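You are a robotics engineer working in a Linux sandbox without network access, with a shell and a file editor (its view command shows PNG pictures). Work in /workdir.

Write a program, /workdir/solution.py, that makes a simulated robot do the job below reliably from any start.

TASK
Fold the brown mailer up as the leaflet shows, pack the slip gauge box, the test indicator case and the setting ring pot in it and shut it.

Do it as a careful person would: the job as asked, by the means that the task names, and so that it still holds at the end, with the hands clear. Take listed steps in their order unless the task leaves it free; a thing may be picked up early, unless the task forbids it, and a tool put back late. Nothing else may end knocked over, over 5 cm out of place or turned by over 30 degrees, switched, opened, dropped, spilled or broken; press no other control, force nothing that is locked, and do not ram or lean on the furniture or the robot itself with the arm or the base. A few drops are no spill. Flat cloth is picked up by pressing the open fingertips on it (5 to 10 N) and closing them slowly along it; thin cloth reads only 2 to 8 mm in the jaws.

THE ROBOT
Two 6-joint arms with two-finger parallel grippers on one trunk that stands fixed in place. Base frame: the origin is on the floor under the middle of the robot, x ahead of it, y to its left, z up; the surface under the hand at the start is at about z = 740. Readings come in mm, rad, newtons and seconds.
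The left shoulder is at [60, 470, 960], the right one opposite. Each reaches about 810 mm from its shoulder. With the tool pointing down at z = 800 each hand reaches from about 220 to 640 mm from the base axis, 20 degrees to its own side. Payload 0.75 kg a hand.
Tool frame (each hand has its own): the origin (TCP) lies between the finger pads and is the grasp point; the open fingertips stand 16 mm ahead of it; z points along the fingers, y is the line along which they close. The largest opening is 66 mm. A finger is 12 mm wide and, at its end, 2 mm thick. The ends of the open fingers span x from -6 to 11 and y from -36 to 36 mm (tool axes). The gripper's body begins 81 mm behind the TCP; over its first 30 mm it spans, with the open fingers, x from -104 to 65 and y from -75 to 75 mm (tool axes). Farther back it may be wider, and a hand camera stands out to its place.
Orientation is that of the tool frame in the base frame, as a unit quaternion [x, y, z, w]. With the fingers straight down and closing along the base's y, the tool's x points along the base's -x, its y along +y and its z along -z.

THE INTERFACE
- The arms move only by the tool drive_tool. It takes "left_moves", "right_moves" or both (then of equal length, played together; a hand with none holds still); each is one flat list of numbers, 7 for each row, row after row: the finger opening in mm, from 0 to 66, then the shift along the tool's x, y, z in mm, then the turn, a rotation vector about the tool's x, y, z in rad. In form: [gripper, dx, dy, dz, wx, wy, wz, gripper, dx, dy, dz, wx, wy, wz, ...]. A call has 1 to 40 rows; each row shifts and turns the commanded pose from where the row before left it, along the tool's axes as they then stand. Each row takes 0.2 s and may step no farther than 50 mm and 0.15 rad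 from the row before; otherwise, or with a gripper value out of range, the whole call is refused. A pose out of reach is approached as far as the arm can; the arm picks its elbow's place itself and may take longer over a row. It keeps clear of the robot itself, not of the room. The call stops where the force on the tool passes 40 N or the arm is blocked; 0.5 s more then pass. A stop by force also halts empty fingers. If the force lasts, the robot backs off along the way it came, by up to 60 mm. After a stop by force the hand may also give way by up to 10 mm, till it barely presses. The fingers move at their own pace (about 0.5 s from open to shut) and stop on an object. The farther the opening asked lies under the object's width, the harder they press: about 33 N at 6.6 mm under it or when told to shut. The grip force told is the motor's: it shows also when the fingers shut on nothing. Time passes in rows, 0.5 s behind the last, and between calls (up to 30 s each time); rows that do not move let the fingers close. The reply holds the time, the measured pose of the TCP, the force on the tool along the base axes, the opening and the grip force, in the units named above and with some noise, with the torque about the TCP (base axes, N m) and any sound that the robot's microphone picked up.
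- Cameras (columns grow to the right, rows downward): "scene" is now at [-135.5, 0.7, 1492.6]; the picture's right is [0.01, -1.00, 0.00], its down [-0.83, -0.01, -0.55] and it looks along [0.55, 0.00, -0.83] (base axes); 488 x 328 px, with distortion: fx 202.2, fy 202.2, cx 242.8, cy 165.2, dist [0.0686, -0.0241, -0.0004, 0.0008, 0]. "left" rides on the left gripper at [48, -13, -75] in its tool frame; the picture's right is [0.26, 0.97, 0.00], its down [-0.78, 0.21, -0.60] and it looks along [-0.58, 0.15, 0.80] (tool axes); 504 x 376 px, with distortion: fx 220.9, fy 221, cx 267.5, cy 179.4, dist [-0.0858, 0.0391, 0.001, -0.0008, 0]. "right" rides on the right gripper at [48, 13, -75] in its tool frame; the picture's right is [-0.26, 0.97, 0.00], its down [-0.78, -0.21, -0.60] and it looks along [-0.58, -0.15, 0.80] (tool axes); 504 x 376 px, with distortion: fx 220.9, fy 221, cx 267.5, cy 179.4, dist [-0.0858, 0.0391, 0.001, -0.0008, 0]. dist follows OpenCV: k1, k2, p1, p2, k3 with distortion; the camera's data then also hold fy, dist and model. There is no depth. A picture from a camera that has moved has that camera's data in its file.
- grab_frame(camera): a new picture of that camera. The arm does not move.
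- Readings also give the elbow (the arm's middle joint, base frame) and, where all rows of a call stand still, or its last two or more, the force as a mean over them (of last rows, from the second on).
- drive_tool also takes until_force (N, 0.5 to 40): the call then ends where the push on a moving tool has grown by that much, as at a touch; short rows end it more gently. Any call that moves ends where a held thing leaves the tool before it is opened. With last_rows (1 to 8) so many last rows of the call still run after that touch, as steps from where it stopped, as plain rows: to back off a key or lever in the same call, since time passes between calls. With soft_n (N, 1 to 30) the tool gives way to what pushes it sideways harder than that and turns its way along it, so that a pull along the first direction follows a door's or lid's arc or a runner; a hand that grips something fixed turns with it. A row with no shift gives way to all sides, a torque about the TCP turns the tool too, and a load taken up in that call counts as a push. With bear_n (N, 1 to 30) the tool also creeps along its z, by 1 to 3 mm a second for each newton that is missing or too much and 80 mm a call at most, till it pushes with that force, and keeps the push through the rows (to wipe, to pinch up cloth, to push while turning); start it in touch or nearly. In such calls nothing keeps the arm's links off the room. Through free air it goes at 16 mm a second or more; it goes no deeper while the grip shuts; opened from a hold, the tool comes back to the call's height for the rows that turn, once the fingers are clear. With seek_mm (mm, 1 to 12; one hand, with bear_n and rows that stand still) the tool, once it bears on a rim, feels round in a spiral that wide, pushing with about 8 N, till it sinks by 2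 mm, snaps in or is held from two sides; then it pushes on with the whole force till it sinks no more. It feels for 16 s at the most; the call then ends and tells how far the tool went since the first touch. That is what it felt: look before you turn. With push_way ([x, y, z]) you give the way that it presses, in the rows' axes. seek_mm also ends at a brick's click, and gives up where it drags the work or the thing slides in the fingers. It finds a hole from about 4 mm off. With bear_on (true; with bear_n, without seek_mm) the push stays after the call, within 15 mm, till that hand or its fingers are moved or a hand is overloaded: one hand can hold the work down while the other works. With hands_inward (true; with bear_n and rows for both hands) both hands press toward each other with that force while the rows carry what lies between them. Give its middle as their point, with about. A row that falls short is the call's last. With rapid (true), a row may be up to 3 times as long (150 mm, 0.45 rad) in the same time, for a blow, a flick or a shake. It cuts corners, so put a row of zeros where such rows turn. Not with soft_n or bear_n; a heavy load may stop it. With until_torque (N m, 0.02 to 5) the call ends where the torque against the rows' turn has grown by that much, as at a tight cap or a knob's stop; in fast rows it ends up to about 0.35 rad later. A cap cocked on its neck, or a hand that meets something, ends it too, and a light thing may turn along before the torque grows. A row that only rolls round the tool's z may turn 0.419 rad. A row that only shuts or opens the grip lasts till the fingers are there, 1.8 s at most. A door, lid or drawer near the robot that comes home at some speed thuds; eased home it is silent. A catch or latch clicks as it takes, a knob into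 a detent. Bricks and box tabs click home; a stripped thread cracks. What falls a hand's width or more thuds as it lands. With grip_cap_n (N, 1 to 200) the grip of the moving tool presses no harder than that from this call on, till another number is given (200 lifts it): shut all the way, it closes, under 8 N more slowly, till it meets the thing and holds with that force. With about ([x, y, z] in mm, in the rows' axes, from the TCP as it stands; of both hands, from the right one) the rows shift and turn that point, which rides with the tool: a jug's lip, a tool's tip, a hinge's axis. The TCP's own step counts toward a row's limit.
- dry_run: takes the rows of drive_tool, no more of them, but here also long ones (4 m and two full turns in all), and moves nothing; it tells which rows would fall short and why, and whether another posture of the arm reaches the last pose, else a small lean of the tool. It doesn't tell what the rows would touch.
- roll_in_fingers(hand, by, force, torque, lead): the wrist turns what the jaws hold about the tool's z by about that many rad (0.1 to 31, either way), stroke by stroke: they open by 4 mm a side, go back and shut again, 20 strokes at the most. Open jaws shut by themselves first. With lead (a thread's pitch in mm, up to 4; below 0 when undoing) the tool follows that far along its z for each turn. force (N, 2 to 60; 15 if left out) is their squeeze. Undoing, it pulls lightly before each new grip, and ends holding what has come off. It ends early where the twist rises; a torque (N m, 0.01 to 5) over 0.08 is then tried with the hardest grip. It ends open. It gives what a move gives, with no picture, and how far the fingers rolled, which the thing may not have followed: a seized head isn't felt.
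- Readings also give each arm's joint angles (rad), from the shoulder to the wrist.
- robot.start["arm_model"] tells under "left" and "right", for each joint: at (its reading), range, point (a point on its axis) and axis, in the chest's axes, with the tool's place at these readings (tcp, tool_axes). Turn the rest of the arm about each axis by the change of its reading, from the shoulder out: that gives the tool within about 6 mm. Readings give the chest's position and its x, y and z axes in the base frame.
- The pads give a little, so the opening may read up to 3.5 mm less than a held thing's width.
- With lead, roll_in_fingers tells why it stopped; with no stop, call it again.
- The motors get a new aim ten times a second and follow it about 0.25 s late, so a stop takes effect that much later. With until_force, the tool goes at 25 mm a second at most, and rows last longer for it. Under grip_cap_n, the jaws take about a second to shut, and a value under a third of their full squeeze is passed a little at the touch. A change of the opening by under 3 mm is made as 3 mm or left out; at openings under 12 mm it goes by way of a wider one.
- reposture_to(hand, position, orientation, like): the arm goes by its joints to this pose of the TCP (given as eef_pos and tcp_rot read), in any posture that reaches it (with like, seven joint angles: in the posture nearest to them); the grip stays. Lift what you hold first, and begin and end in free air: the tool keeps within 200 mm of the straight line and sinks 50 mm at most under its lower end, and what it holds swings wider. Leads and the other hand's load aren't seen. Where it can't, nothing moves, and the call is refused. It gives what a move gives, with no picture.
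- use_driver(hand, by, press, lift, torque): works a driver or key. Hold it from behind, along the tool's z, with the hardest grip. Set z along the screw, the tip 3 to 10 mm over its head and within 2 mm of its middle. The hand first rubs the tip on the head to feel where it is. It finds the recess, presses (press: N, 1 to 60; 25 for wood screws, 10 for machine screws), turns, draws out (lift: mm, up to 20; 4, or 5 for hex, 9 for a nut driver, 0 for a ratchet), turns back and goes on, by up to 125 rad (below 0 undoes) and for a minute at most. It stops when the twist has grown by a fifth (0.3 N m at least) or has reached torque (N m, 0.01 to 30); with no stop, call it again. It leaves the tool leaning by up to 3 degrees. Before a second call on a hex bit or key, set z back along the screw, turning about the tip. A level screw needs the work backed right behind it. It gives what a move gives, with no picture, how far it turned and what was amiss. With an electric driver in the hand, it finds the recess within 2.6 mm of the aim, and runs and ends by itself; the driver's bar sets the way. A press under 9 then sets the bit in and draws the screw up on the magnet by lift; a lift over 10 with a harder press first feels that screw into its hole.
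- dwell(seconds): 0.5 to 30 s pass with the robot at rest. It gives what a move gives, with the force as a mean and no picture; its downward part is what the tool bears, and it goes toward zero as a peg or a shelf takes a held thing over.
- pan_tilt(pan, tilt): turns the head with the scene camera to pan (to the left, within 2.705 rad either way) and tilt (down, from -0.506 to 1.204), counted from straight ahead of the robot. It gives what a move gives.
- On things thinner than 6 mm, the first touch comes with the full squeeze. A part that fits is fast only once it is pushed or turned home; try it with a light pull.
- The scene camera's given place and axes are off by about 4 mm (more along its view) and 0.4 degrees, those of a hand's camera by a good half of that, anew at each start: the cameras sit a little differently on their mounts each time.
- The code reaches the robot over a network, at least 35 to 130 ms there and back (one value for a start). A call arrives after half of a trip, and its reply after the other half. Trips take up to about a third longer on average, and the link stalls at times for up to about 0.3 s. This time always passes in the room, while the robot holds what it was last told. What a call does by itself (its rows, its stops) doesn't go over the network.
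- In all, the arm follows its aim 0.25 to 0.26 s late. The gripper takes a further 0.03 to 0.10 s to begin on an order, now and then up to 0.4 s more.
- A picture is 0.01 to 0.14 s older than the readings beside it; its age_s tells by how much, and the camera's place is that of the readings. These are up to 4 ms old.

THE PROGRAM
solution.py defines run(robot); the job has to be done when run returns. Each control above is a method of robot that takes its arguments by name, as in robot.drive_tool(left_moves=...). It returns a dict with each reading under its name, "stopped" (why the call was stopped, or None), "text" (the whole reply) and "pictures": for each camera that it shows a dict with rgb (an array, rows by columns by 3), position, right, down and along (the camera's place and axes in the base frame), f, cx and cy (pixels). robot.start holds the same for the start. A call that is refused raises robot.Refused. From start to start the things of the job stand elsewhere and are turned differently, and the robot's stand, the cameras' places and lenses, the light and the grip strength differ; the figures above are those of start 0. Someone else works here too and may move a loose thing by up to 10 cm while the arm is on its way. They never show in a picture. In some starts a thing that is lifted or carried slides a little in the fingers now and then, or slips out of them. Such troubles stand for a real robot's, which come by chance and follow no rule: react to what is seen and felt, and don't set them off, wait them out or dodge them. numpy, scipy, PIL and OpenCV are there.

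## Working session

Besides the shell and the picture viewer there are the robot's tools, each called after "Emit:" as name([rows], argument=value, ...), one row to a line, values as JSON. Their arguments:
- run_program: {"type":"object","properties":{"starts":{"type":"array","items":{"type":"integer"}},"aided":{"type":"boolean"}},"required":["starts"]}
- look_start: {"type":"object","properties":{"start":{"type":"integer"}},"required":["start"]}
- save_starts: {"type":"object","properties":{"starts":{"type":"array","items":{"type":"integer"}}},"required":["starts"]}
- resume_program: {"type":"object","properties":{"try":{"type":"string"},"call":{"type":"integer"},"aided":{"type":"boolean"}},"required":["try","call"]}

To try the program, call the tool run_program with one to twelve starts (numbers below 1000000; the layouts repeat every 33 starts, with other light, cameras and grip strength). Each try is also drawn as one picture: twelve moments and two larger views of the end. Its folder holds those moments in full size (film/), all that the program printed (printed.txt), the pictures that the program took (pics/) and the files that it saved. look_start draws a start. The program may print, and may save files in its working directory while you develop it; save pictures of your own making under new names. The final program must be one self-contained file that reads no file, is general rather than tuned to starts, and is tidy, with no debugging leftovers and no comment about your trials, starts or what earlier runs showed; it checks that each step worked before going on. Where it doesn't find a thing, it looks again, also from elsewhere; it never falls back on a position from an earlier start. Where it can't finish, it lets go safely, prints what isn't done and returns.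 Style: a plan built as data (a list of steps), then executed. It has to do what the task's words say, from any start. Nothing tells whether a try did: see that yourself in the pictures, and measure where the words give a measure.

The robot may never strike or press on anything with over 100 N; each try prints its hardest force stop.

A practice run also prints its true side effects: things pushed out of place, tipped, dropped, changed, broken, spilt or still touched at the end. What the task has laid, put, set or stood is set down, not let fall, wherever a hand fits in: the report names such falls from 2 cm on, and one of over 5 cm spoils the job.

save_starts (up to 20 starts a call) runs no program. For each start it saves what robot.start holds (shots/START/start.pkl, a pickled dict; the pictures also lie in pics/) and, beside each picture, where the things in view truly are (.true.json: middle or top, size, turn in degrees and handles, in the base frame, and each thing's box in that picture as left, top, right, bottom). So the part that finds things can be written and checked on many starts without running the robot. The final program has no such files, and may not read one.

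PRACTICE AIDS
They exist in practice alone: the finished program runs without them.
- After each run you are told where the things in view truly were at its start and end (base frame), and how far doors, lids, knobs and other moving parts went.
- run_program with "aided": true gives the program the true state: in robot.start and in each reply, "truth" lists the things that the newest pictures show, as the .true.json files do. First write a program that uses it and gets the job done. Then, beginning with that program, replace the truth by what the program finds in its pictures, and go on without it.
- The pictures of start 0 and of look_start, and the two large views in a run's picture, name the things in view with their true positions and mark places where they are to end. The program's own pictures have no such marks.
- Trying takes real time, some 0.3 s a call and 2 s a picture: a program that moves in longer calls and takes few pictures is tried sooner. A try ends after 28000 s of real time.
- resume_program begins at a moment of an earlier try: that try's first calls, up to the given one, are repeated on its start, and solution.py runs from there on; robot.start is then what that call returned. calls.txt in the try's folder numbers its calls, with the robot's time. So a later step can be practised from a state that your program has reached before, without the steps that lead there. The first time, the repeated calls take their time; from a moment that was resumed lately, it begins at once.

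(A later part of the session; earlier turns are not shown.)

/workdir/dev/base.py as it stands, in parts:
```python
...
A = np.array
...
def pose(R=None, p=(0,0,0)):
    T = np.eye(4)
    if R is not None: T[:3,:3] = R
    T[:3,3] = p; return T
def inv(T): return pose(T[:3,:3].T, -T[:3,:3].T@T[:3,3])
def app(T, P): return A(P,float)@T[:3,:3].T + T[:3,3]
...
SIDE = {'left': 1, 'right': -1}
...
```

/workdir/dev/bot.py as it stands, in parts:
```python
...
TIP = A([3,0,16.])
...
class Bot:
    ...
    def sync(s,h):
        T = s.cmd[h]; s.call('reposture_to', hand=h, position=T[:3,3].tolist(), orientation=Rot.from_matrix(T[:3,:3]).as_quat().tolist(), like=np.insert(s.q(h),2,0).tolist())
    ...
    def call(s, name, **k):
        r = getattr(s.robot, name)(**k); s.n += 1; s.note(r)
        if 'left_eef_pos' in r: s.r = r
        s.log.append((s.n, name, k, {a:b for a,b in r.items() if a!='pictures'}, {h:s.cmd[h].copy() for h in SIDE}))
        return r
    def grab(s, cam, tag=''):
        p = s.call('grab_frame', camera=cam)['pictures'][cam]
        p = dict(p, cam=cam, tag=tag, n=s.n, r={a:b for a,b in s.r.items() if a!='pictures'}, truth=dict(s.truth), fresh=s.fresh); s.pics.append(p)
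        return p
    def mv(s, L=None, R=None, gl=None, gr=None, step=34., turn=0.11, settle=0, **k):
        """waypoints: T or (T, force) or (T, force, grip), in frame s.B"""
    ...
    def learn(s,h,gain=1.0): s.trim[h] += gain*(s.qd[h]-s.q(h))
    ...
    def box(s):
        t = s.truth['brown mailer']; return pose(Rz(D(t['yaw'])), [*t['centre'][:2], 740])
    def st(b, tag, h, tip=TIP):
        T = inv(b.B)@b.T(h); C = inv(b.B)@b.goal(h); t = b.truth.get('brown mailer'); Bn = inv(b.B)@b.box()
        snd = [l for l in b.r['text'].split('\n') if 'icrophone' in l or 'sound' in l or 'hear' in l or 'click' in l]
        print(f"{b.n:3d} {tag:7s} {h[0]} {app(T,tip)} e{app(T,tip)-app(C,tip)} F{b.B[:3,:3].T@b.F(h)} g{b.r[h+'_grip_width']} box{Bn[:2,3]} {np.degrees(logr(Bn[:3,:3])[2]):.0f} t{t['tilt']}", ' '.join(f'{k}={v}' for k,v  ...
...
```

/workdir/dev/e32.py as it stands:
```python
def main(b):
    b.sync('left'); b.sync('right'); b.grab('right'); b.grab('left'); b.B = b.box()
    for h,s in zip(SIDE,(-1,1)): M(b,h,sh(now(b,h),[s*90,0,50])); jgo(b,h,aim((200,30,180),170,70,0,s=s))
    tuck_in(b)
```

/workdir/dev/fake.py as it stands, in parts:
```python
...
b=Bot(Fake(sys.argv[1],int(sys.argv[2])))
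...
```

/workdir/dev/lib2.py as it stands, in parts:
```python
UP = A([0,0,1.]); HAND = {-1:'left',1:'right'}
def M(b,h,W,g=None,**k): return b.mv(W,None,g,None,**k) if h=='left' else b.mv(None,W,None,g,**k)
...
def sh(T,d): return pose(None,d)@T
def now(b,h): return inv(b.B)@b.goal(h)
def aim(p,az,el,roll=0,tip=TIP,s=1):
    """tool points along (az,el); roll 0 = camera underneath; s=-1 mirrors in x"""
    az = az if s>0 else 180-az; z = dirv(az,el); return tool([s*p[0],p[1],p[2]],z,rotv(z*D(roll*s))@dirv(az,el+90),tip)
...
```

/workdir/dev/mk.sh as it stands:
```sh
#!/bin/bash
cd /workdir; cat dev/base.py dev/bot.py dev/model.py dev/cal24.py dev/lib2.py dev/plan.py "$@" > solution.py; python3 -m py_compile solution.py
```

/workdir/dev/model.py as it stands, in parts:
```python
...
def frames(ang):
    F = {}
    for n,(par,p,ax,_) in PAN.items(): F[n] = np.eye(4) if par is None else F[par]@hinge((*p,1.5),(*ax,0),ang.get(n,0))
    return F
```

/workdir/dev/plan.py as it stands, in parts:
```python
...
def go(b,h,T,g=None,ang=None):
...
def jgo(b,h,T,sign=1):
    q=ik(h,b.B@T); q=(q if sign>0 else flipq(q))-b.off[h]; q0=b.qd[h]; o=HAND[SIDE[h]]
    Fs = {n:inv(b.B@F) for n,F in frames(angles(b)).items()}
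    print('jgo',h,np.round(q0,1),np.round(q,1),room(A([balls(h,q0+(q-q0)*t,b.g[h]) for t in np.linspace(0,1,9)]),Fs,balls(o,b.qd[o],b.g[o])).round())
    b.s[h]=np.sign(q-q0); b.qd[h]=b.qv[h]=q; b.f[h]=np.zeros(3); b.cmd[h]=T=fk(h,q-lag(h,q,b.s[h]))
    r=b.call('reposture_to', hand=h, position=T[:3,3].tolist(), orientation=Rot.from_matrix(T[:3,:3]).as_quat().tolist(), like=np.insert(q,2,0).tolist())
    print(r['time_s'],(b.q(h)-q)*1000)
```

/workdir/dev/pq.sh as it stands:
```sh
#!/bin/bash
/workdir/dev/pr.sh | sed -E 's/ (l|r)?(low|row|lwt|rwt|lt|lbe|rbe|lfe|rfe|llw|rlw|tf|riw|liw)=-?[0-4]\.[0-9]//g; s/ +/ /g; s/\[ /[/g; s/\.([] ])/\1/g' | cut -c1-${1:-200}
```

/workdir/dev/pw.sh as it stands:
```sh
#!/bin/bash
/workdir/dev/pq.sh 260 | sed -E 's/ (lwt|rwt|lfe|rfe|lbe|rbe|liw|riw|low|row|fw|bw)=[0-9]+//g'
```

View /workdir/runs/062_start24/film.png

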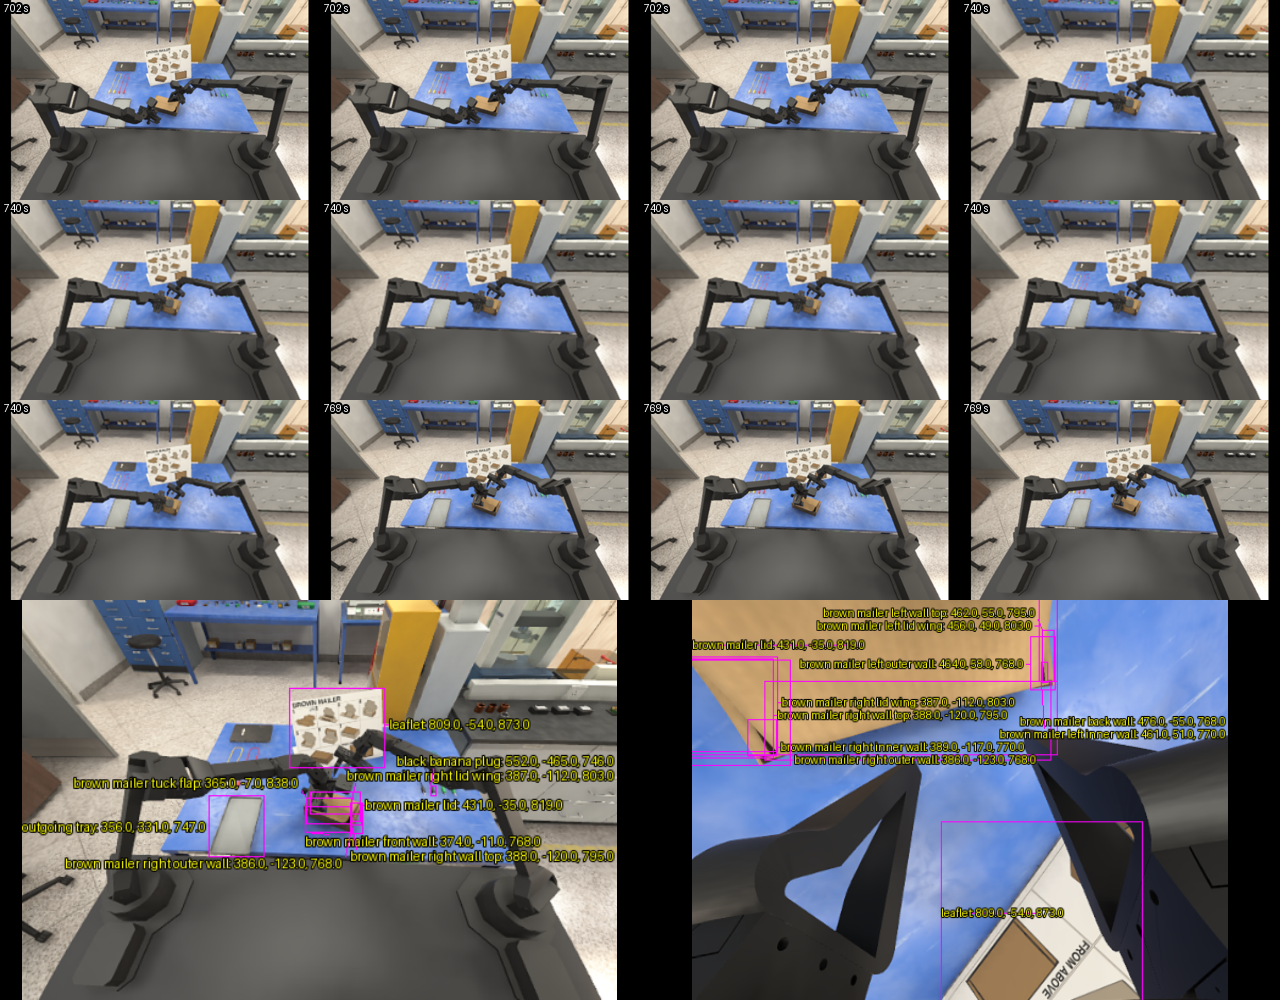

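```bash
cd /workdir; ls runs/002_start1 runs/002_start1/pics runs/004_start0/pics | head -60; ls /tmp/*.png | head -30
```

```text
runs/002_start1:
pics

runs/002_start1/pics:
000_left.json
000_left.png
000_right.json
000_right.png
000_scene.json
000_scene.png

runs/004_start0/pics:
000_left.json
000_left.png
000_right.json
000_right.png
000_scene.json
000_scene.png
010_right.json
010_right.png
/tmp/a.png
/tmp/avg.png
/tmp/b.png
/tmp/m.png
```

View /workdir/runs/004_start0/pics/010_right.png

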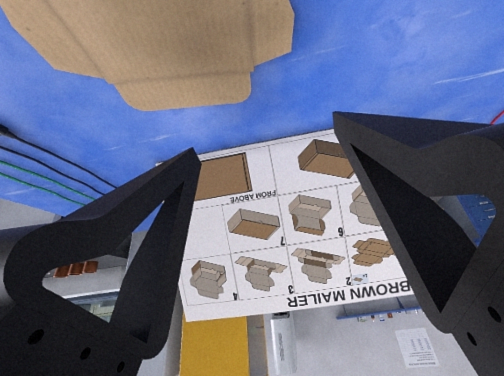

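```bash
cd /workdir; ls runs/; ls runs/003* ; ls runs/005_start24/pics | head -50
```

```text
002_start1
004_start0
005_start24
006_start24
007_start24
008_start24
009_start24
010_start24
011_start24
012_start24
012_start5
013_start24
014_start24
015_start24
016_start24
017_start24
018_start24
019_start24
020_start24
021_start24
022_start24
023_start24
024_start24
025_start24
026_start24
027_start24
028_start24
029_start24
030_start24
031_start24
032_start24
033_start24
034_start24
035_start24
036_start24
037_start24
038_start24
039_start24
040_start24
041_start24
042_start24
043_start24
044_start24
045_start24
046_start24
047_start24
048_start24
049_start24
050_start24
051_start24
052_start24
053_start24
054_start24
055_start24
056_start24
057_start24
058_start24
059_start24
060_start24
061_start24
062_start24
000_left.json
000_left.png
000_right.json
000_right.png
000_scene.json
000_scene.png
007_right.json
007_right.png
009_left.json
009_left.png
011_right.json
011_right.png
014_right.json
014_right.png
016_right.json
016_right.png
019_right.json
019_right.png
020_left.json
020_left.png
022_right.json
022_right.png
025_right.json
025_right.png
027_right.json
027_right.png
028_scene.json
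028_scene.pngls: cannot access 'runs/003*': No such file or directory
```

```bash
cd /workdir; for r in 060 061; do echo $r; cat runs/${r}_start24/printed.txt | sed -E 's/ (lwt|rwt|lfe|rfe|lbe|rbe|liw|riw|low|row|fw|bw)=[0-9]+//g; s/ +/ /g' | grep -v '^ *$' | tail -18 | cut -c1-170; done; grep -n "def tuck_in" -A22 runs/061_start24/solution.py
```

```text
060
 40 L25 l [-73.1 13.7 111.4] e[ 3.4 -4.3 -2.6] F[-0.1 3.5 -2.2] g34.3 box[ 0. -1.] 0 t0 lt=21 tf=51 rlw=114 llw=116 
 41 L46 l [-72.2 -4.6 96.6] e[ 4.4 -3.8 0.6] F[-0.2 1. 3.5] g34.3 box[ 0. -3.] 0 t0 lt=39 rlw=115 llw=116 
 43 Rout r [136.4 4.3 100.7] e[-0.6 2.2 1.7] F[-1.5 2.4 -3.3] g38.2 box[ 1. -3.] 1 t0 lt=38 tf=51 rlw=86 llw=115 
 45 A r [ 21.4 0.7 118.3] e[1.4 2.9 3. ] F[-2.7 4.1 1. ] g0.0 box[ 2. -5.] 1 t0 lt=40 tf=51 rlw=86 llw=115 
 47 Lout l [-136.7 3.8 101.6] e[0.3 2. 1.5] F[ 0.8 1.7 -3.3] g38.2 box[ 2. -5.] 1 t0 lt=40 tf=51 rlw=86 llw=86 
 49 L55 r [ 21.4 -6.1 111.7] e[1.4 4.9 6.4] F[-0.6 2.3 3.5] g0.0 box[ 3. -6.] 0 t0 lt=46 tf=51 rlw=87 llw=87 
 50 t80 l [-28.8 -51.6 95.8] e[-3.8 5.5 0.1] F[-2.3 -1.8 3.4] g0.0 box[3. 5.] -4 t0 lt=52 tf=84 rlw=88 llw=88 
 51 t100 l [-30.7 -40.3 87.2] e[-5.7 7.6 -1.2] F[-3. -4.6 3. ] g0.0 box[ 5. 16.] -9 t0 lt=56 tf=84 rlw=88 llw=88 
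 52 t114 l [-30.7 -31.7 85.2] e[-5.7 8.5 -0.2] F[-4. -4. 1.5] g0.0 box[12. 23.] -15 t0 lt=61 tf=73 rlw=88 llw=88 
 53 L62 r [ 21.8 -15.8 94.8] e[ 1.8 0.9 -1.8] F[-0.3 3.6 2.2] g0.0 box[14. 24.] -17 t0 lt=67 tf=68 rlw=88 llw=88 
 54 L68 r [ 21.7 -19.5 86.8] e[ 1.7 1.2 -1.8] F[-0.1 2.4 2.4] g0.0 box[14. 24.] -17 t0 lt=73 tf=58 rlw=88 llw=88 
 55 L72 r [ 21.9 -21.9 82. ] e[ 1.9 0.9 -1.2] F[0.2 2.7 2.8] g0.0 box[14. 24.] -17 t0 lt=76 tf=53 rlw=88 llw=88 
 56 away l [-44.1 -90.5 108.5] e[0.9 0.9 0.4] F[ 3.4 1.1 -1.5] g0.0 box[14. 24.] -17 t0 lt=76 tf=51 rlw=88 llw=88 
 57 L80 r [ 22.3 -24.9 70.8] e[ 2.3 1.2 -0.9] F[-1. 2.2 2.9] g0.0 box[14. 24.] -17 t0 lt=82 tf=51 rlw=88 llw=88 
 58 L86 r [ 21.9 -25.7 64.3] e[1.9 1.8 1.4] F[3.1 0.4 9.2] g0.0 box[14. 24.] -17 t0 lt=86 tf=41 rlw=89 llw=89 
 59 L90 r [ 21.9 -25.4 62.8] e[1.9 2.4 5.7] F[ 7.1 -3.8 19.7] g0.0 box[14. 24.] -17 t0 lt=87 tf=30 rlw=89 llw=89 
 60 L90 r [ 21.6 -25.3 62.5] e[1.6 2.5 5.5] F[ 5.1 -2.4 22.5] g0.0 box[13. 24.] -17 t0 lt=87 tf=29 rlw=89 llw=89 
 64 end r [ 20. -24.7 140.2] e[-0. 2.2 3.2] F[-0.6 0.6 -1.9] g0.0 box[13. 24.] -17 t0 lt=60 tf=41 rlw=88 llw=88 
061
jgo left [ 1.1 0.1 2.3 1.4 -0.4 -1. ] [ 0.5 0.6 1.2 0.3 1.3 -1.3] [ 78. 74. 79. 68. 68. 84. 93. 110. 141.]
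719.1 [-3.3 -1.2 6.6 3.8 -3.6 -5.8]
jgo right [ 0.6 0.2 2. -2.1 -0.9 1.4] [ 0.5 0. 2. 0.3 0.8 -0.7] [ 88. 126. 170. 181. 188. 190. 176. 147. 141.]
724.1 [ 1.2 -19.5 10.3 -6.2 3.3 5.8]
 11 stop r [ 1. 65.4 27.4] e[ 1. 2.4 -0.6] F[-5.3 4.1 -2.1] g50.3 box[0. 0.] 0 t0 tf=41 lt=60 rlw=88 llw=88 
 12 t80 l [ -0.8 -64.4 79.7] e[-0.8 -0.5 -1.2] F[-4.1 -6.6 3.4] g0.0 box[0. 0.] 0 t0 tf=78 lt=62 rlw=88 llw=88 
 13 t104 l [ 1.3 -52.7 73.4] e[ 1.3 -1.6 -0.4] F[-3.7 -8.3 2.9] g0.0 box[-1.2 0.7] -2 t0 tf=102 lt=63 rlw=88 llw=88 
 14 t113 l [ -3.9 -43.7 70.4] e[-3.9 2.4 -0.4] F[-3.4 -6.1 1. ] g0.0 box[-2.2 0.4] -3 t0 tf=117 lt=55 rlw=88 llw=88 
 15 t113 l [ -5. -41. 67.5] e[-5. 5.8 1.4] F[-1.9 -3.5 2.5] g0.0 box[-1.9 -0.6] -3 t0 tf=118 lt=53 rlw=88 llw=88 
 16 t110 l [ -6.9 -41.5 64.7] e[-6.9 7.6 0.6] F[ 0.7 -2.6 2.3] g0.0 box[-3.2 -3.1] -4 t0 tf=120 lt=53 rlw=88 llw=88 
 17 t106 l [ -7.9 -41.9 63.3] e[-7.9 9.6 1.5] F[-0.2 -2.6 1.6] g0.0 box[-4.9 -7.8] -4 t0 tf=124 lt=53 rlw=88 llw=88 
 18 away l [-18.9 -94.4 101.9] e[ 1.1 0.4 -0.4] F[ 3.6 1.7 -2.2] g0.0 box[-2.9 -0.9] -2 t0 tf=67 lt=53 rlw=88 llw=88 
 23 L80 l [ -2.8 -31.5 65.8] e[-2.8 0.1 -3.3] F[0.9 2.1 2.9] g0.0 box[0. 0.] 0 t0 tf=66 lt=83 rlw=89 llw=89 
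 24 L86 l [ -2.8 -31.7 61.4] e[-2.8 0.9 1.4] F[-1.1 -1. 9.8] g0.0 box[0. 0.] 0 t0 tf=51 lt=86 rlw=89 llw=89 
 25 L90 l [ -2. -30.8 60.1] e[-2. 2. 6.2] F[-3.7 -5.2 18.3] g0.0 box[0.9 0.3] 0 t0 tf=41 lt=87 rlw=89 llw=89 
 26 L90 l [ -2.1 -31. 59.7] e[-2.1 1.9 5.8] F[-1.7 -2.7 20.8] g0.0 box[0.9 0.3] 0 t0 tf=38 lt=87 rlw=89 llw=89 
 31 end l [ 0.7 -33.7 137.8] e[0.7 1. 4. ] F[ 0.6 0.7 -1.7] g0.0 box[0.9 0.3] 0 t0 tf=51 lt=62 rlw=88 llw=88 
397:def tuck_in(b):
398-    b.B=b.box(); w=b.now('back wall',90); L0=b.now('lid',58); t0=b.now('tuck flap',50); I=np.interp
399-    def Bb(L,t,off=0,r=35,Ml=0,Mt=0):
400-        F=frames(dict(bw=w,lid=L,tuck=t))['tuck']; fn=Mt/r; ft=(Ml-fn*(r+109.5*np.cos(D(t))))/(109.5*np.sin(D(t)))
401-        return aim(app(F,(0,219+r,-off)),108,42,0),F[:3,2]*fn+F[:3,1]*np.clip(ft,0,.5*fn)
402-    S=lambda y,z: pose(rotv([D(-12),0,0])@aim((0,0,0),180,68,90)[:3,:3],(0,y,z))@pose(None,-TIP)
403-    go(b,'right',S(85,110),50); go(b,'left',Bb(L0,t0,30)[0],0); M(b,'right',[S(72,28),S(63,28)],step=15); b.st('stop','right')
404-    P=[(L0,t0,35),(L0,65,35),(L0,80,35),(L0,92,35),(L0,104,35),(L0+1,113,35),(64,113,34),(68,110,29),(72,106,24)]
405-    for ii in ((0,1,2),(3,4),(5,),(6,),(7,),(8,)):
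406-        W=[Bb(L,t,0,r,I(L,[L0,72],[0,150]),I(t,[t0,90],[0,160])) for L,t,r in (P[i] for i in ii)]
407-        b.mv(W,[(S(63,28),(0,-max(0,f[1]-1),0)) for _,f in W],step=10); b.st(f't{P[ii[-1]][1]}','left')
408-    b.mv([Bb(72,98,0,24),sh(Bb(72,98,0,24)[0],[-20,-40,40])],S(75,28)); b.st('away','left'); M(b,'right',S(85,110)); b.grab('left'); b.B=b.box()
409-    def Aa(L,off=0,f=0):
410-        F=frames(dict(bw=w,lid=L))['lid']; return aim(app(F,(0,109.5+88,-off)),55,70,0),F[:3,2]*f
411-    go(b,'left',Aa(70,25)[0]); M(b,'left',Aa(70))
412-    for L,f in ((80,4),(86,5),(90,8),(90,14)): M(b,'left',Aa(L,0,f),settle=2); b.st(f'L{L}','left')
413-    b.call('dwell',seconds=8); M(b,'left',[Aa(90,0,0),Aa(90,80,0)]); b.grab('right'); b.grab('left'); b.call('dwell',seconds=10); b.st('end','left')
414-def main(b):
415-    b.sync('left'); b.sync('right'); b.grab('right'); b.grab('left'); b.B = b.box()
416-    for h,s in zip(SIDE,(-1,1)): M(b,h,sh(now(b,h),[s*90,0,50])); jgo(b,h,aim((200,30,180),170,70,0,s=s))
417-    tuck_in(b)
```

```bash
cd /workdir
cat > dev/s7.py <<'E'
def touch(p,az,el,roll,d,g=0):
    """pose whose fingertip corner that leads along d lies at p"""
    R=aim((0,0,0),az,el,roll)[:3,:3]; c=max((A([x,y*(g/2+2),16.]) for x in (-2,8) for y in (-1,1)),key=lambda c:(R@c)@d)
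    return pose(R,A(p,float)-R@c)
def tuck_in(b):
    b.B=b.box(); w=b.now('back wall',90); L0=b.now('lid',58); t0=b.now('tuck flap',50); I=np.interp
    def Aa(L,off=0,f=0,r=38):
        F=frames(dict(bw=w,lid=L))['lid']; return touch(app(F,(0,109.5+r,-off)),180,52,0,F[:3,2]),F[:3,2]*f
    def Bb(L,t,off=0,Mt=0,r=30):
        F=frames(dict(bw=w,lid=L,tuck=t))['tuck']; fn=Mt/r
        T=aim(app(F,(0,219+r,-off)),75,38,0,A([-1,0,17.]))
        return T,F[:3,2]*fn+F[:3,1]*fn*I(t,[60,100],[-.5,0])
    go(b,'right',Aa(L0,30)[0],0); go(b,'left',Bb(L0,t0,30)[0],0); b.mv(Bb(L0,t0,8),Aa(L0,6),step=15); b.learn('left'); b.learn('right'); b.st('near','right')
    L=58
    for tt in ((t0,60,75),(90,),(104,),(117,)):
        b.mv([Bb(L,t,0,I(t,[t0,92],[0,160])) for t in tt],[Aa(L,0,I(t,[60,105],[0,6])) for t in tt],step=10); b.st(f't{tt[-1]}','left'); b.st('','right')
    for L,t,r in ((63,117,29),(68,115,27),(73,110,22)):
        b.mv(Bb(L,t,0,150,r),Aa(L,0,8),step=10); b.st(f'L{L}','left'); b.st('','right')
    b.mv([Bb(73,98,0,0,22),sh(Bb(73,98,0,0,22)[0],[-10,-30,30])],Aa(75,0,6)); b.st('away','left')
    def Cc(L,off=0,f=0):
        F=frames(dict(bw=w,lid=L))['lid']; return touch(app(F,(0,109.5+92,-off)),60,60,0,F[:3,2]),F[:3,2]*f
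    M(b,'left',[sh(Cc(76,25)[0],[-10,-20,0]),Cc(76,5)])
    for L,f in ((80,2),(85,3),(90,6),(90,14)): b.mv(Cc(L,0,f),Aa(76,20),settle=2); b.st(f'L{L}','left')
    b.call('dwell',seconds=8); M(b,'left',[Cc(90,0,0),Cc(90,60,0)]); b.grab('left'); b.st('off','left'); b.call('dwell',seconds=20); b.grab('left'); b.st('end','left')
E
dev/mk.sh dev/s5.py dev/s6.py dev/s7.py dev/e32.py; python3 dev/fake.py 060_start24 63
```

```text
ok 29 calls ['jgo left [ 1.1  0.1  2.3  1.4 -0.4 -1. ] [ 0.5  0.6  1.2  0.3  1.3 -1.3] [ 78.  74.  79.  68.  68.  84.  93. 110. 141.]', 'jgo right [ 0.6  0.2  2.  -2.1 -0.9  1.4] [ 0.5  0.   2.   0.3  0.8 -0.7] [ 88. 126. 171. 181. 188. 190. 176. 147. 141.]']
```

Emit:
resume_program(try="060_start24", call=335, aided=true)

```text
start 24: the program ran to its end; ended at 781 s after 29 calls; force stops 0; side effects: parcel tray was pushed out of place; picture: runs/063_start24/film.png
truly, at the start (base frame, mm): brown mailer middle [348.0, -96.0, 741.0], turned -87.0 degrees; slip gauge box middle [553.0, 241.0, 754.0], turned -89.0 degrees; brown mailer inside top [352.0, -96.0, 743.0], turned -87.0 degrees; test indicator case middle [473.0, 246.0, 754.0], turned -98.0 degrees; setting ring pot middle [395.0, 250.0, 754.0], turned -93.0 degrees; outgoing tray middle [473.0, 246.0, 747.0], turned -93.0 degrees; red banana plug middle [552.0, 345.0, 746.0], turned -90.0 degrees; red banana plug middle [552.0, 385.0, 746.0], turned -90.0 degrees; yellow banana plug middle [552.0, 430.0, 746.0], turned -90.0 degrees; brown mailer front wall middle [265.0, -99.0, 741.0], turned to 0.0 degrees (shut 90.0, open 0.0); brown mailer left front ear middle [261.0, 20.0, 741.0], turned to -0.0 degrees (shut 90.0, open 0.0); brown mailer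 left outer wall middle [342.0, 29.0, 741.0], turned to -0.0 degrees (shut 90.0, open 0.0); brown mailer left inner wall middle [340.0, 88.0, 741.0], turned to 0.0 degrees (shut 90.0, open 0.0); brown mailer left wall top middle [341.0, 59.0, 741.0], turned to 0.0 degrees (shut 90.0, open 0.0); brown mailer right front ear middle [272.0, -219.0, 741.0], turned to -0.0 degrees (shut 90.0, open 0.0); brown mailer back wall middle [431.0, -92.0, 741.0], turned to -0.0 degrees (shut 90.0, open 0.0)
truly, at the end (base frame, mm): brown mailer lid middle [429.0, -37.0, 820.0], turned to 60.5 degrees (shut 90.0, open 0.0); brown mailer tuck flap middle [362.0, -16.0, 839.0], turned to 45.9 degrees (shut 90.0, open 0.0); brown mailer back wall middle [475.0, -51.0, 768.0], turned to 91.4 degrees (shut 90.0, open 0.0); brown mailer front wall middle [369.0, -18.0, 768.0], turned to 90.6 degrees (shut 90.0, open 0.0); brown mailer left wall top middle [451.0, 56.0, 795.0], turned to 79.9 degrees (shut 90.0, open 0.0); brown mailer right wall top middle [394.0, -125.0, 795.0], turned to 80.2 degrees (shut 90.0, open 0.0); brown mailer right outer wall middle [393.0, -129.0, 768.0], turned to 89.6 degrees (shut 90.0, open 0.0); leaflet middle [809.0, -54.0, 873.0], turned -72.0 degrees; outgoing tray middle [356.0, 331.0, 747.0], turned -90.0 degrees
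truly, parts that move: brown mailer front wall turns from 90 (shut) to 0 (open) degrees: 0 at the start, 0 to 90.9 on the way, 90.6 at the end; brown mailer left front ear turns from 90 (shut) to 0 (open) degrees: -0 at the start, -0 to -0 on the way, -0 at the end; brown mailer left outer wall turns from 90 (shut) to 0 (open) degrees: -0 at the start, -0 to 89.6 on the way, 89.6 at the end; brown mailer left inner wall turns from 90 (shut) to 0 (open) degrees: 0 at the start, 0 to 99.2 on the way, 99.2 at the end; brown mailer left wall top turns from 90 (shut) to 0 (open) degrees: 0 at the start, 0 to 79.9 on the way, 79.9 at the end; brown mailer right front ear turns from 90 (shut) to 0 (open) degrees: -0 at the start, -0 to -0 on the way, -0 at the end; brown mailer back wall turns from 90 (shut) to 0 (open) degrees: -0 at the start, -0 to 91.5 on the way, 91.4 at the end; brown mailer tuck flap turns from 90 (shut) to 0 (open) degrees: 40.6 at the start, 40.6 to 88.1 on the way, 45.9 at the end
```

```bash
cd /workdir; dev/pw.sh
```

```text
/workdir/runs/063_start24
jgo left [1.1 0.1 2.3 1.4 -0.4 -1 ] [0.5 0.6 1.2 0.3 1.3 -1.3] [78 74 79 68 68 84 93 110 141]
719.1 [-1.7 0.5 1.2 -2.6 -2.5 0.4]
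jgo right [0.6 0.2 2 -2.1 -0.9 1.4] [0.5 0 2 0.3 0.8 -0.7] [88 126 170 181 188 190 176 147 141]
724.2 [1 0.4 1.1 -1.6 2.3 5.9]
 11 near r [-4 28.6 83.1] e[-0 1.1 0.6] F[-0.9 0.3 1 ] g0.0 box[0 0] 0 t0 tf=41 lt=60 rlw=88 llw=88 
 12 t75 l [-0.7 -65.3 86.7] e[0.1 -0.6 -1.1] F[-1.4 -5.2 2.4] g0.0 box[0 0] 0 t0 tf=70 lt=61 rlw=88 llw=88 
 12 r [-4.1 24.5 76.5] e[-0.2 -0.8 -1.7] F[-0.6 1.2 2.5] g0.0 box[0 0] 0 t0 tf=70 lt=61 rlw=88 llw=88 
 13 t90 l [-1 -60.7 80.5] e[-0.2 -2 -2.2] F[-3.1 -7.4 2.7] g0.0 box[-0.3 1 ] 0 t0 tf=79 lt=63 rlw=88 llw=88 
 13 r [-3.7 24.1 75.8] e[0.3 -1.2 -2.4] F[-1.2 4.2 2.2] g0.0 box[-0.3 1 ] 0 t0 tf=79 lt=63 rlw=88 llw=88 
 14 t104 l [0.7 -55.1 75.3] e[1.5 -2.9 -4.1] F[-1.8 -8.9 0.9] g0.0 box[1.3 2.5] 0 t0 tf=88 lt=66 rlw=88 llw=88 
 14 r [-2.7 25.1 74.7] e[1.3 -0.2 -3.5] F[-1.4 4 6.5] g0.0 box[1.3 2.5] 0 t0 tf=88 lt=66 rlw=88 llw=88 
 15 t117 l [2.5 -50.4 75.7] e[3.4 -4.8 -2.2] F[-3.6 -10 1.7] g0.0 box[2.1 6.9] 1 t0 tf=87 lt=68 rlw=88 llw=88 
 15 r [-1.4 27.1 74.6] e[2.5 1.8 -3.6] F[1.5 3.8 4.2] g0.0 box[2.1 6.9] 1 t0 tf=87 lt=68 rlw=88 llw=88 
 16 L63 l [2 -49.5 71.1] e[2.8 -2.1 0.8] F[1.6 -5.6 1.1] g0.0 box[1.5 8.8] 0 t0 tf=82 lt=72 rlw=88 llw=88 
 16 r [-1.7 27.3 72.4] e[2.2 3.7 -2.9] F[0 4.4 8.2] g0.0 box[1.5 8.8] 0 t0 tf=82 lt=72 rlw=88 llw=88 
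 17 L68 l [2.3 -50.9 65.2] e[3.1 -1 1.8] F[1.1 -5.6 -0.8] g0.0 box[1.5 8.8] 0 t0 tf=79 lt=75 rlw=88 llw=88 
 17 r [-1.6 26.4 70.1] e[2.4 4.3 -2.2] F[-0.7 4.7 8.1] g0.0 box[1.5 8.8] 0 t0 tf=79 lt=75 rlw=88 llw=88 
 18 L73 l [-8.2 -43.8 63 ] e[-7.3 9.4 3.6] F[0.7 -0.2 0.6] g0.0 box[0.9 10.7] 0 t0 tf=54 lt=85 rlw=89 llw=89 
 18 r [-0.9 22.4 62.1] e[3 1.4 -7.1] F[-0.2 2.6 4.9] g0.0 box[0.9 10.7] 0 t0 tf=54 lt=85 rlw=89 llw=89 
 19 away l [-9.8 -85 90 ] e[1 2.8 0.2] F[2.4 1.6 -0.8] g0.0 box[0.9 10.7] 0 t0 tf=49 lt=86 rlw=89 llw=89 
 21 L80 l [6.3 -21.8 89.4] e[5.9 9 17.2] F[-0.5 0.6 13.1] g0.0 box[3.4 9.4] -1 t0 tf=48 lt=85 rlw=89 llw=89 
 22 L85 l [7.9 -19.6 89.1] e[7.4 12.2 24.8] F[0.2 1.4 18.2] g0.0 box[3.4 9.4] -1 t0 tf=48 lt=84 rlw=89 llw=89 
 23 L90 l [9.3 -18.3 88.9] e[5.4 15.8 32.7] F[-4.3 -3 23.9] g0.0 box[3.4 9.4] -1 t0 tf=48 lt=84 rlw=89 llw=89 
 24 L90 l [9 -19.6 87.8] e[5.1 14.5 31.6] F[-2.1 -1.9 30 ] g0.0 box[3.4 9.4] -1 t0 tf=48 lt=86 rlw=89 llw=89 
 27 off l [5.2 -34 116.1] e[1.3 1.5 -0.1] F[-0.4 -0.3 -1.4] g0.0 box[3.4 9.4] -1 t0 tf=46 lt=60 
 29 end l [7.2 -32.8 123.6] e[3.3 2.7 7.3] F[0.8 0.9 -1.6] g0.0 box[3.4 9.4] -1 t0 tf=46 lt=60 
```

```bash
cd /workdir; sed -n '312,324p' runs/060_start24/calls.txt | cut -c1-150; python3 - <<'E'
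import pickle
L=pickle.load(open('/workdir/runs/060_start24/log.pkl','rb'))['log']
for l in L[42:51]: print(l[0],l[1],l[3].get('time_s'))
E
```

```text
312 671.8 s drive_tool
313 673.0 s drive_tool
314 673.2 s grab_frame
315 676.9 s drive_tool
316 677.9 s drive_tool
317 679.2 s drive_tool
318 679.3 s grab_frame
319 685.6 s drive_tool
320 686.7 s drive_tool
321 688.4 s drive_tool
322 689.5 s drive_tool
323 690.6 s drive_tool
324 691.4 s drive_tool
43 grab_frame None
44 drive_tool 676.9
45 drive_tool 677.9
46 drive_tool 679.2
47 grab_frame None
48 drive_tool 685.6
49 drive_tool 686.7
50 drive_tool 688.4
51 drive_tool 689.5
```

```bash
cd /workdir; python3 - <<'E'
s=open('dev/s7.py').read()
s=s.replace("    L=58\n","    L=52; b.mv(Bb(L,t0,8),[Aa(L0,0,1),Aa(L,0,2.5)],step=8); b.grab('left'); b.st('L52','right'); b.B=b.box()\n")
s=s.replace("go(b,'left',Bb(L0,t0,30)[0],0); b.mv(Bb(L0,t0,8),Aa(L0,6),step=15)","go(b,'left',Bb(L0,t0,30)[0],0); b.mv(Bb(L0,t0,12),Aa(L0,6),step=15)")
s=s.replace("[Aa(L,0,I(t,[60,105],[0,6])) for t in tt]","[Aa(L,0,I(t,[70,110],[2,7])) for t in tt]")
s=s.replace("((63,117,29),(68,115,27),(73,110,22))","((58,117,30),(63,117,29),(68,115,27),(73,110,22))")
s=s.replace("M(b,'left',[sh(Cc(76,25)[0],[-10,-20,0]),Cc(76,5)])\n    for L,f in ((80,2),(85,3),(90,6),(90,14)): b.mv(Cc(L,0,f),Aa(76,20),settle=2); b.st(f'L{L}','left')",
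"""for L,f in ((82,6),(90,8),(90,14)): M(b,'right',Aa(L,0,f),settle=2); b.st(f'L{L}','right')
    b.call('dwell',seconds=6); M(b,'right',[Aa(90),Aa(90,30),sh(Aa(90,80)[0],[120,0,0])]); b.grab('left'); b.st('Aoff','right'); L=b.now('lid')
    go(b,'left',Cc(L,20)[0])
    for L,f in ((max(L,80),2),(90,6),(90,14)): M(b,'left',Cc(L,0,f),settle=2); b.st(f'L{L}','left')""")
open('dev/s7.py','w').write(s)
E
cat > dev/e33.py <<'E'
def main(b):
    b.sync('left'); b.sync('right'); b.grab('right'); b.grab('left'); b.B = b.box()
    def Aa(L,off=0,f=1.5):
        F=frames(dict(bw=90,lid=L))['lid']; return aim(app(F,(20,109.5+85,-off)),190,45,0),F[:3,2]*f
    M(b,'left',sh(now(b,'left'),[-60,-30,30])); M(b,'right',[Aa(55),Aa(62),Aa(68)]); b.call('dwell',seconds=3); b.st('push','right'); M(b,'right',[Aa(55),Aa(40,0,0),Aa(35,30,0)]); b.grab('right'); b.st('rel','right')
    for h,s in zip(SIDE,(-1,1)): M(b,h,sh(now(b,h),[s*90,0,50])); jgo(b,h,aim((200,30,180),170,70,0,s=s))
    b.grab('left'); tuck_in(b)
E
dev/mk.sh dev/s5.py dev/s6.py dev/s7.py dev/e33.py; python3 dev/fake.py 060_start24 48
```

```text
ok 43 calls ['jgo left [ 1.2 -0.3  2.4  1.9 -0.5 -1.5] [ 0.6  0.2  1.7  0.3  0.9 -1. ] [113. 132. 151. 158. 146. 148. 154. 154. 161.]', 'jgo right [ 0.5  0.4  1.7 -2.2 -1.   1.5] [ 0.5  0.2  1.8  0.4  1.  -1. ] [140. 139. 148. 165. 176. 177. 172. 165. 162.]']
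```

Emit:
resume_program(try="060_start24", call=320, aided=true)

```text
start 24: the program ran to its end; ended at 725 s after 28 calls; force stops 0; side effects: parcel tray was pushed out of place; parcel lid is still touched; parcel flap is still touched; picture: runs/064_start24/film.png
truly, at the start (base frame, mm): brown mailer middle [348.0, -96.0, 741.0], turned -87.0 degrees; slip gauge box middle [553.0, 241.0, 754.0], turned -89.0 degrees; brown mailer inside top [352.0, -96.0, 743.0], turned -87.0 degrees; test indicator case middle [473.0, 246.0, 754.0], turned -98.0 degrees; setting ring pot middle [395.0, 250.0, 754.0], turned -93.0 degrees; outgoing tray middle [473.0, 246.0, 747.0], turned -93.0 degrees; red banana plug middle [552.0, 345.0, 746.0], turned -90.0 degrees; red banana plug middle [552.0, 385.0, 746.0], turned -90.0 degrees; yellow banana plug middle [552.0, 430.0, 746.0], turned -90.0 degrees; brown mailer front wall middle [265.0, -99.0, 741.0], turned to 0.0 degrees (shut 90.0, open 0.0); brown mailer left front ear middle [261.0, 20.0, 741.0], turned to -0.0 degrees (shut 90.0, open 0.0); brown mailer left outer wall middle [342.0, 29.0, 741.0], turned to -0.0 degrees (shut 90.0, open 0.0); brown mailer left inner wall middle [340.0, 88.0, 741.0], turned to 0.0 degrees (shut 90.0, open 0.0); brown mailer left wall top middle [341.0, 59.0, 741.0], turned to 0.0 degrees (shut 90.0, open 0.0); brown mailer right front ear middle [272.0, -219.0, 741.0], turned to -0.0 degrees (shut 90.0, open 0.0); brown mailer back wall middle [431.0, -92.0, 741.0], turned to -0.0 degrees (shut 90.0, open 0.0)
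truly, at the end (base frame, mm): brown mailer middle [315.0, -11.0, 742.0], turned -99.0 degrees; slip gauge box middle [311.0, -69.0, 753.0], turned -6.0 degrees; brown mailer inside top [319.0, -12.0, 743.0], turned -99.0 degrees; test indicator case middle [328.0, 41.0, 754.0], turned -12.0 degrees; setting ring pot middle [314.0, -14.0, 754.0], turned -9.0 degrees; brown mailer lid middle [340.0, -15.0, 841.0], turned to 31.5 degrees (shut 90.0, open 0.0); brown mailer front wall middle [259.0, -2.0, 768.0], turned to 89.5 degrees (shut 90.0, open 0.0); brown mailer tuck flap middle [288.0, -7.0, 886.0], turned to 58.5 degrees (shut 90.0, open 0.0); brown mailer back wall middle [370.0, -20.0, 768.0], turned to 91.4 degrees (shut 90.0, open 0.0); brown mailer left lid wing middle [337.0, 76.0, 831.0], turned to 81.2 degrees (shut 90.0, open 0.0); brown mailer left wall top middle [329.0, 83.0, 795.0], turned to 84.7 degrees (shut 90.0, open 0.0); brown mailer left front ear middle [298.0, 88.0, 767.0], turned to 89.5 degrees (shut 90.0, open 0.0); brown mailer left inner wall middle [329.0, 79.0, 769.0], turned to 94.5 degrees (shut 90.0, open 0.0); brown mailer right lid wing middle [310.0, -103.0, 832.0], turned to 76.4 degrees (shut 90.0, open 0.0); brown mailer left outer wall middle [330.0, 86.0, 768.0], turned to 89.5 degrees (shut 90.0, open 0.0); brown mailer right wall top middle [300.0, -105.0, 794.0], turned to 96.1 degrees (shut 90.0, open 0.0)
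truly, parts that move: brown mailer front wall turns from 90 (shut) to 0 (open) degrees: 0 at the start, 0 to 89.5 on the way, 89.5 at the end; brown mailer left front ear turns from 90 (shut) to 0 (open) degrees: -0 at the start, -0 to 89.5 on the way, 89.5 at the end; brown mailer left outer wall turns from 90 (shut) to 0 (open) degrees: -0 at the start, -0 to 89.6 on the way, 89.5 at the end; brown mailer left inner wall turns from 90 (shut) to 0 (open) degrees: 0 at the start, 0 to 99.2 on the way, 94.5 at the end; brown mailer left wall top turns from 90 (shut) to 0 (open) degrees: 0 at the start, 0 to 84.7 on the way, 84.7 at the end; brown mailer right front ear turns from 90 (shut) to 0 (open) degrees: -0 at the start, -0 to 89.5 on the way, 89.5 at the end; brown mailer back wall turns from 90 (shut) to 0 (open) degrees: -0 at the start, -0 to 91.5 on the way, 91.4 at the end; brown mailer lid turns from 90 (shut) to 0 (open) degrees: 0.2 at the start, -0.3 to 46.4 on the way, 31.5 at the end
```

```bash
cd /workdir; dev/pw.sh
```

```text
/workdir/runs/064_start24
 7 push r [20.6 -18.6 87.8] e[0.6 3.1 0 ] F[-0 2.1 4.2] g0.0 box[-2 -42] -7 t0 lt=44 tf=51 rlw=87 llw=87 
 9 rel r [21.2 33.8 140.8] e[1.2 0.3 -1.4] F[1.6 -2.4 0.5] g0.0 box[-2 -46] -8 t0 lt=24 tf=51 rlw=73 llw=73 
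jgo left [1.2 -0.3 2.4 1.9 -0.5 -1.5] [0.6 0.2 1.7 0.3 0.9 -1 ] [113 107 98 94 87 74 67 77 114]
700.5 [-0.1 -0.5 2.8 0.3 -2 2 ]
jgo right [0.5 0.4 1.7 -2.2 -1 1.5] [0.5 0.2 1.8 0.4 1 -1 ] [55 113 139 154 164 164 156 151 115]
705.7 [4 -1.5 1.1 -3.3 -1.7 6.2]
 17 near r [-2.8 52.7 97.3] e[1.1 4.9 2.1] F[-2.4 2.7 -0.7] g0.0 box[0 0] 0 t0 lt=24 tf=55 rlw=73 llw=73 
 19 L52 r [-6.3 32.9 90.3] e[-2.4 5.3 8.9] F[1.5 3.3 15.7] g0.0 box[-1.6 -10.3] -1 t0 lt=28 tf=62 rlw=76 llw=77 
 20 t75 l [-6.5 -52.7 97.9] e[-5.7 7.6 -1.9] F[-1.4 -0.6 1.2] g0.0 box[-0.9 -13.3] 0 t0 lt=28 tf=61 rlw=78 llw=79 
 20 r [-6.2 30 89.3] e[-2.3 2.4 7.8] F[0 3.6 7.9] g0.0 box[-0.9 -13.3] 0 t0 lt=28 tf=61 rlw=78 llw=79 
 21 t90 l [-10.1 -43.3 91.8] e[-9.3 11.6 -2.3] F[-3.5 -2.3 1.7] g0.0 box[-0.9 -13.3] 0 t0 lt=31 tf=58 rlw=80 llw=81 
 21 r [-6.1 27.3 86.2] e[-2.1 -0.3 4.8] F[-0.8 4.6 11.4] g0.0 box[-0.9 -13.3] 0 t0 lt=31 tf=58 rlw=80 llw=81 
 22 t104 l [-7.6 -41.6 88.8] e[-6.7 7.2 -1.3] F[-3.8 -3.9 1.8] g0.0 box[-0.9 -13.3] 0 t0 lt=31 tf=58 rlw=79 llw=81 
 22 r [-5.7 27.3 85.7] e[-1.8 -0.3 4.3] F[-0.7 5.3 14.8] g0.0 box[-0.9 -13.3] 0 t0 lt=31 tf=58 rlw=79 llw=81 
 23 t117 l [-4.7 -40.4 85.9] e[-3.8 1.9 -2 ] F[-4.5 -9.4 1.2] g0.0 box[-0.9 -13.3] 0 t0 lt=31 tf=58 rlw=79 llw=81 
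 23 r [-5.6 27.3 85.7] e[-1.7 -0.3 4.3] F[-0.6 8.2 15.2] g0.0 box[-0.9 -13.3] 0 t0 lt=31 tf=58 rlw=79 llw=81 
 24 L58 l [-8.1 -34.3 79.2] e[-7.2 11.3 1.3] F[-0.3 -1.4 1.5] g0.0 box[-0.9 -13.3] 0 t0 lt=31 tf=58 rlw=79 llw=81 
 24 r [-6 27.5 85.4] e[-2.1 2.2 7.3] F[6 5.1 22.4] g0.0 box[-0.9 -13.3] 0 t0 lt=31 tf=58 rlw=79 llw=81 
 25 L63 l [-10.4 -33.2 71.9] e[-9.5 14.3 1.6] F[0.5 0.3 1.6] g0.0 box[-0.9 -13.3] 0 t0 lt=31 tf=57 rlw=78 llw=81 
 25 r [-6.3 27.4 85.7] e[-2.4 3.9 10.3] F[7.3 3.7 24.1] g0.0 box[-0.9 -13.3] 0 t0 lt=31 tf=57 rlw=78 llw=81 
 26 L68 l [-10.9 -33.1 66.5] e[-10.1 16.7 3 ] F[1.1 0.4 1.5] g0.0 box[-0.9 -13.3] 0 t0 lt=31 tf=57 rlw=78 llw=81 
 26 r [-6.4 27.5 85.6] e[-2.5 5.4 13.2] F[10.6 2.1 30.1] g0.0 box[-0.9 -13.3] 0 t0 lt=31 tf=57 rlw=78 llw=81 
 27 L73 l [-12.4 -32.9 63 ] e[-11.5 20.3 3.6] F[0.8 0.5 1.8] g0.0 box[-0.9 -13.3] 0 t0 lt=32 tf=58 rlw=77 llw=81 
 27 r [-6.5 28 85.8] e[-2.6 7 16.5] F[12.3 2.5 36.4] g0.0 box[-0.9 -13.3] 0 t0 lt=32 tf=58 rlw=77 llw=81 
ERR RuntimeError("left hand out of reach, approached as far as the arm can: row 1 (row 1: the arm would meet the robot's body; short by 13.0 mm and 0.017 rad)")
```

```bash
cd /workdir
cat > dev/s7.py <<'E'
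def touch(p,az,el,roll,d,g=0):
    """pose whose fingertip corner that leads along d lies at p"""
    R=aim((0,0,0),az,el,roll)[:3,:3]; c=max((A([x,y*(g/2+2),16.]) for x in (-2,8) for y in (-1,1)),key=lambda c:(R@c)@d)
    return pose(R,A(p,float)-R@c)
def onlid(w,L,y,off=0,f=0,az=180,el=52,x=0):
    F=frames(dict(bw=w,lid=L))['lid']; p=app(F,(x,109.5,0)); p=p+F[:3,1]*(y-p[1])/F[1,1]
    return touch(p+off*UP,az,el,0,F[:3,2]),-f*UP
def tuck_in(b):
    b.B=b.box(); w=b.now('back wall',90); L0=b.now('lid',58); t0=b.now('tuck flap',50); I=np.interp
    Aa=lambda L,off=0,f=0: onlid(w,L,22,off,f)
    def Bb(L,t,off=0,Mt=0,r=30):
        F=frames(dict(bw=w,lid=L,tuck=t))['tuck']; fn=Mt/r
        T=aim(app(F,(0,219+r,-off)),75,38,0,A([-1,0,17.]))
        return T,F[:3,2]*fn+F[:3,1]*fn*I(t,[60,100],[-.5,0])
    go(b,'right',Aa(L0,30)[0],0); go(b,'left',Bb(L0,t0,35)[0],0); b.mv(Bb(L0,t0,20),Aa(L0,8),step=15); b.learn('left'); b.learn('right'); b.st('near','right')
    L=52; b.mv(Bb(L,t0,12),[Aa(L0,0,1),Aa(L,0,3)],step=8); b.grab('left'); b.st('L52','right'); b.B=b.box()
    for tt in ((t0,60,75),(90,),(104,),(117,)):
        b.mv([Bb(L,t,0,I(t,[t0,92],[0,160])) for t in tt],[Aa(L,0,I(t,[70,110],[3,8])) for t in tt],step=10); b.st(f't{tt[-1]}','left'); b.st('','right')
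    if b.now('tuck flap')<100: return
    for L,t,r in ((58,117,30),(63,117,29),(68,115,27),(73,110,22)):
        b.mv(Bb(L,t,0,150,r),Aa(L,0,9),step=10); b.st(f'L{L}','left'); b.st('','right')
    b.mv([Bb(73,98,0,0,22),sh(Bb(73,98,0,0,22)[0],[-10,-30,30])],Aa(75,0,7)); b.st('away','left')
    for L,f in ((82,7),(90,9),(90,15)): M(b,'right',Aa(L,0,f),settle=2); b.st(f'L{L}','right')
    b.call('dwell',seconds=6); M(b,'right',[Aa(90),Aa(90,60),sh(Aa(90,80)[0],[120,0,0])]); b.grab('left'); b.st('Aoff','right'); L=b.now('lid'); b.B=b.box()
    Cc=lambda L,off=0,f=0: onlid(w,L,-35,off,f,60,60)
    go(b,'left',Cc(L,20)[0])
    for L,f in ((max(L,80),2),(90,6),(90,14)): M(b,'left',Cc(L,0,f),settle=2); b.st(f'L{L}','left')
    b.call('dwell',seconds=8); M(b,'left',[Cc(90,0,0),Cc(90,60,0)]); b.grab('left'); b.st('off','left'); b.call('dwell',seconds=20); b.grab('left'); b.st('end','left')
E
cat > dev/e33.py <<'E'
def main(b):
    b.sync('left'); b.sync('right'); b.grab('right'); b.grab('left'); b.B = b.box()
    y=app(inv(b.B)@b.T('right'),TIP)[1]; Aa=lambda L,off=0,f=3: onlid(90,L,y,off,f,190,45,20)
    M(b,'left',sh(now(b,'left'),[-60,-30,30])); M(b,'right',[Aa(52),Aa(62),Aa(72)],step=10); b.call('dwell',seconds=3); b.st('push','right'); M(b,'right',[Aa(55,0,1),Aa(42,0,0),Aa(40,30,0)]); b.grab('right'); b.st('rel','right')
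    for h,s in zip(SIDE,(-1,1)): M(b,h,sh(now(b,h),[s*90,0,50])); jgo(b,h,aim((200,30,180),170,70,0,s=s))
    b.grab('left'); tuck_in(b)
E
dev/mk.sh dev/s5.py dev/s6.py dev/s7.py dev/e33.py; python3 dev/fake.py 060_start24 48
```

```text
ok 23 calls ['jgo left [ 1.2 -0.3  2.4  1.9 -0.5 -1.5] [ 0.6  0.2  1.7  0.3  0.9 -1. ] [113. 132. 151. 143. 133. 132. 141. 154. 161.]', 'jgo right [ 0.5  0.3  1.8 -2.2 -1.   1.5] [ 0.5  0.2  1.8  0.4  1.  -1. ] [150. 161. 161. 169. 176. 176. 173. 166. 162.]']
```

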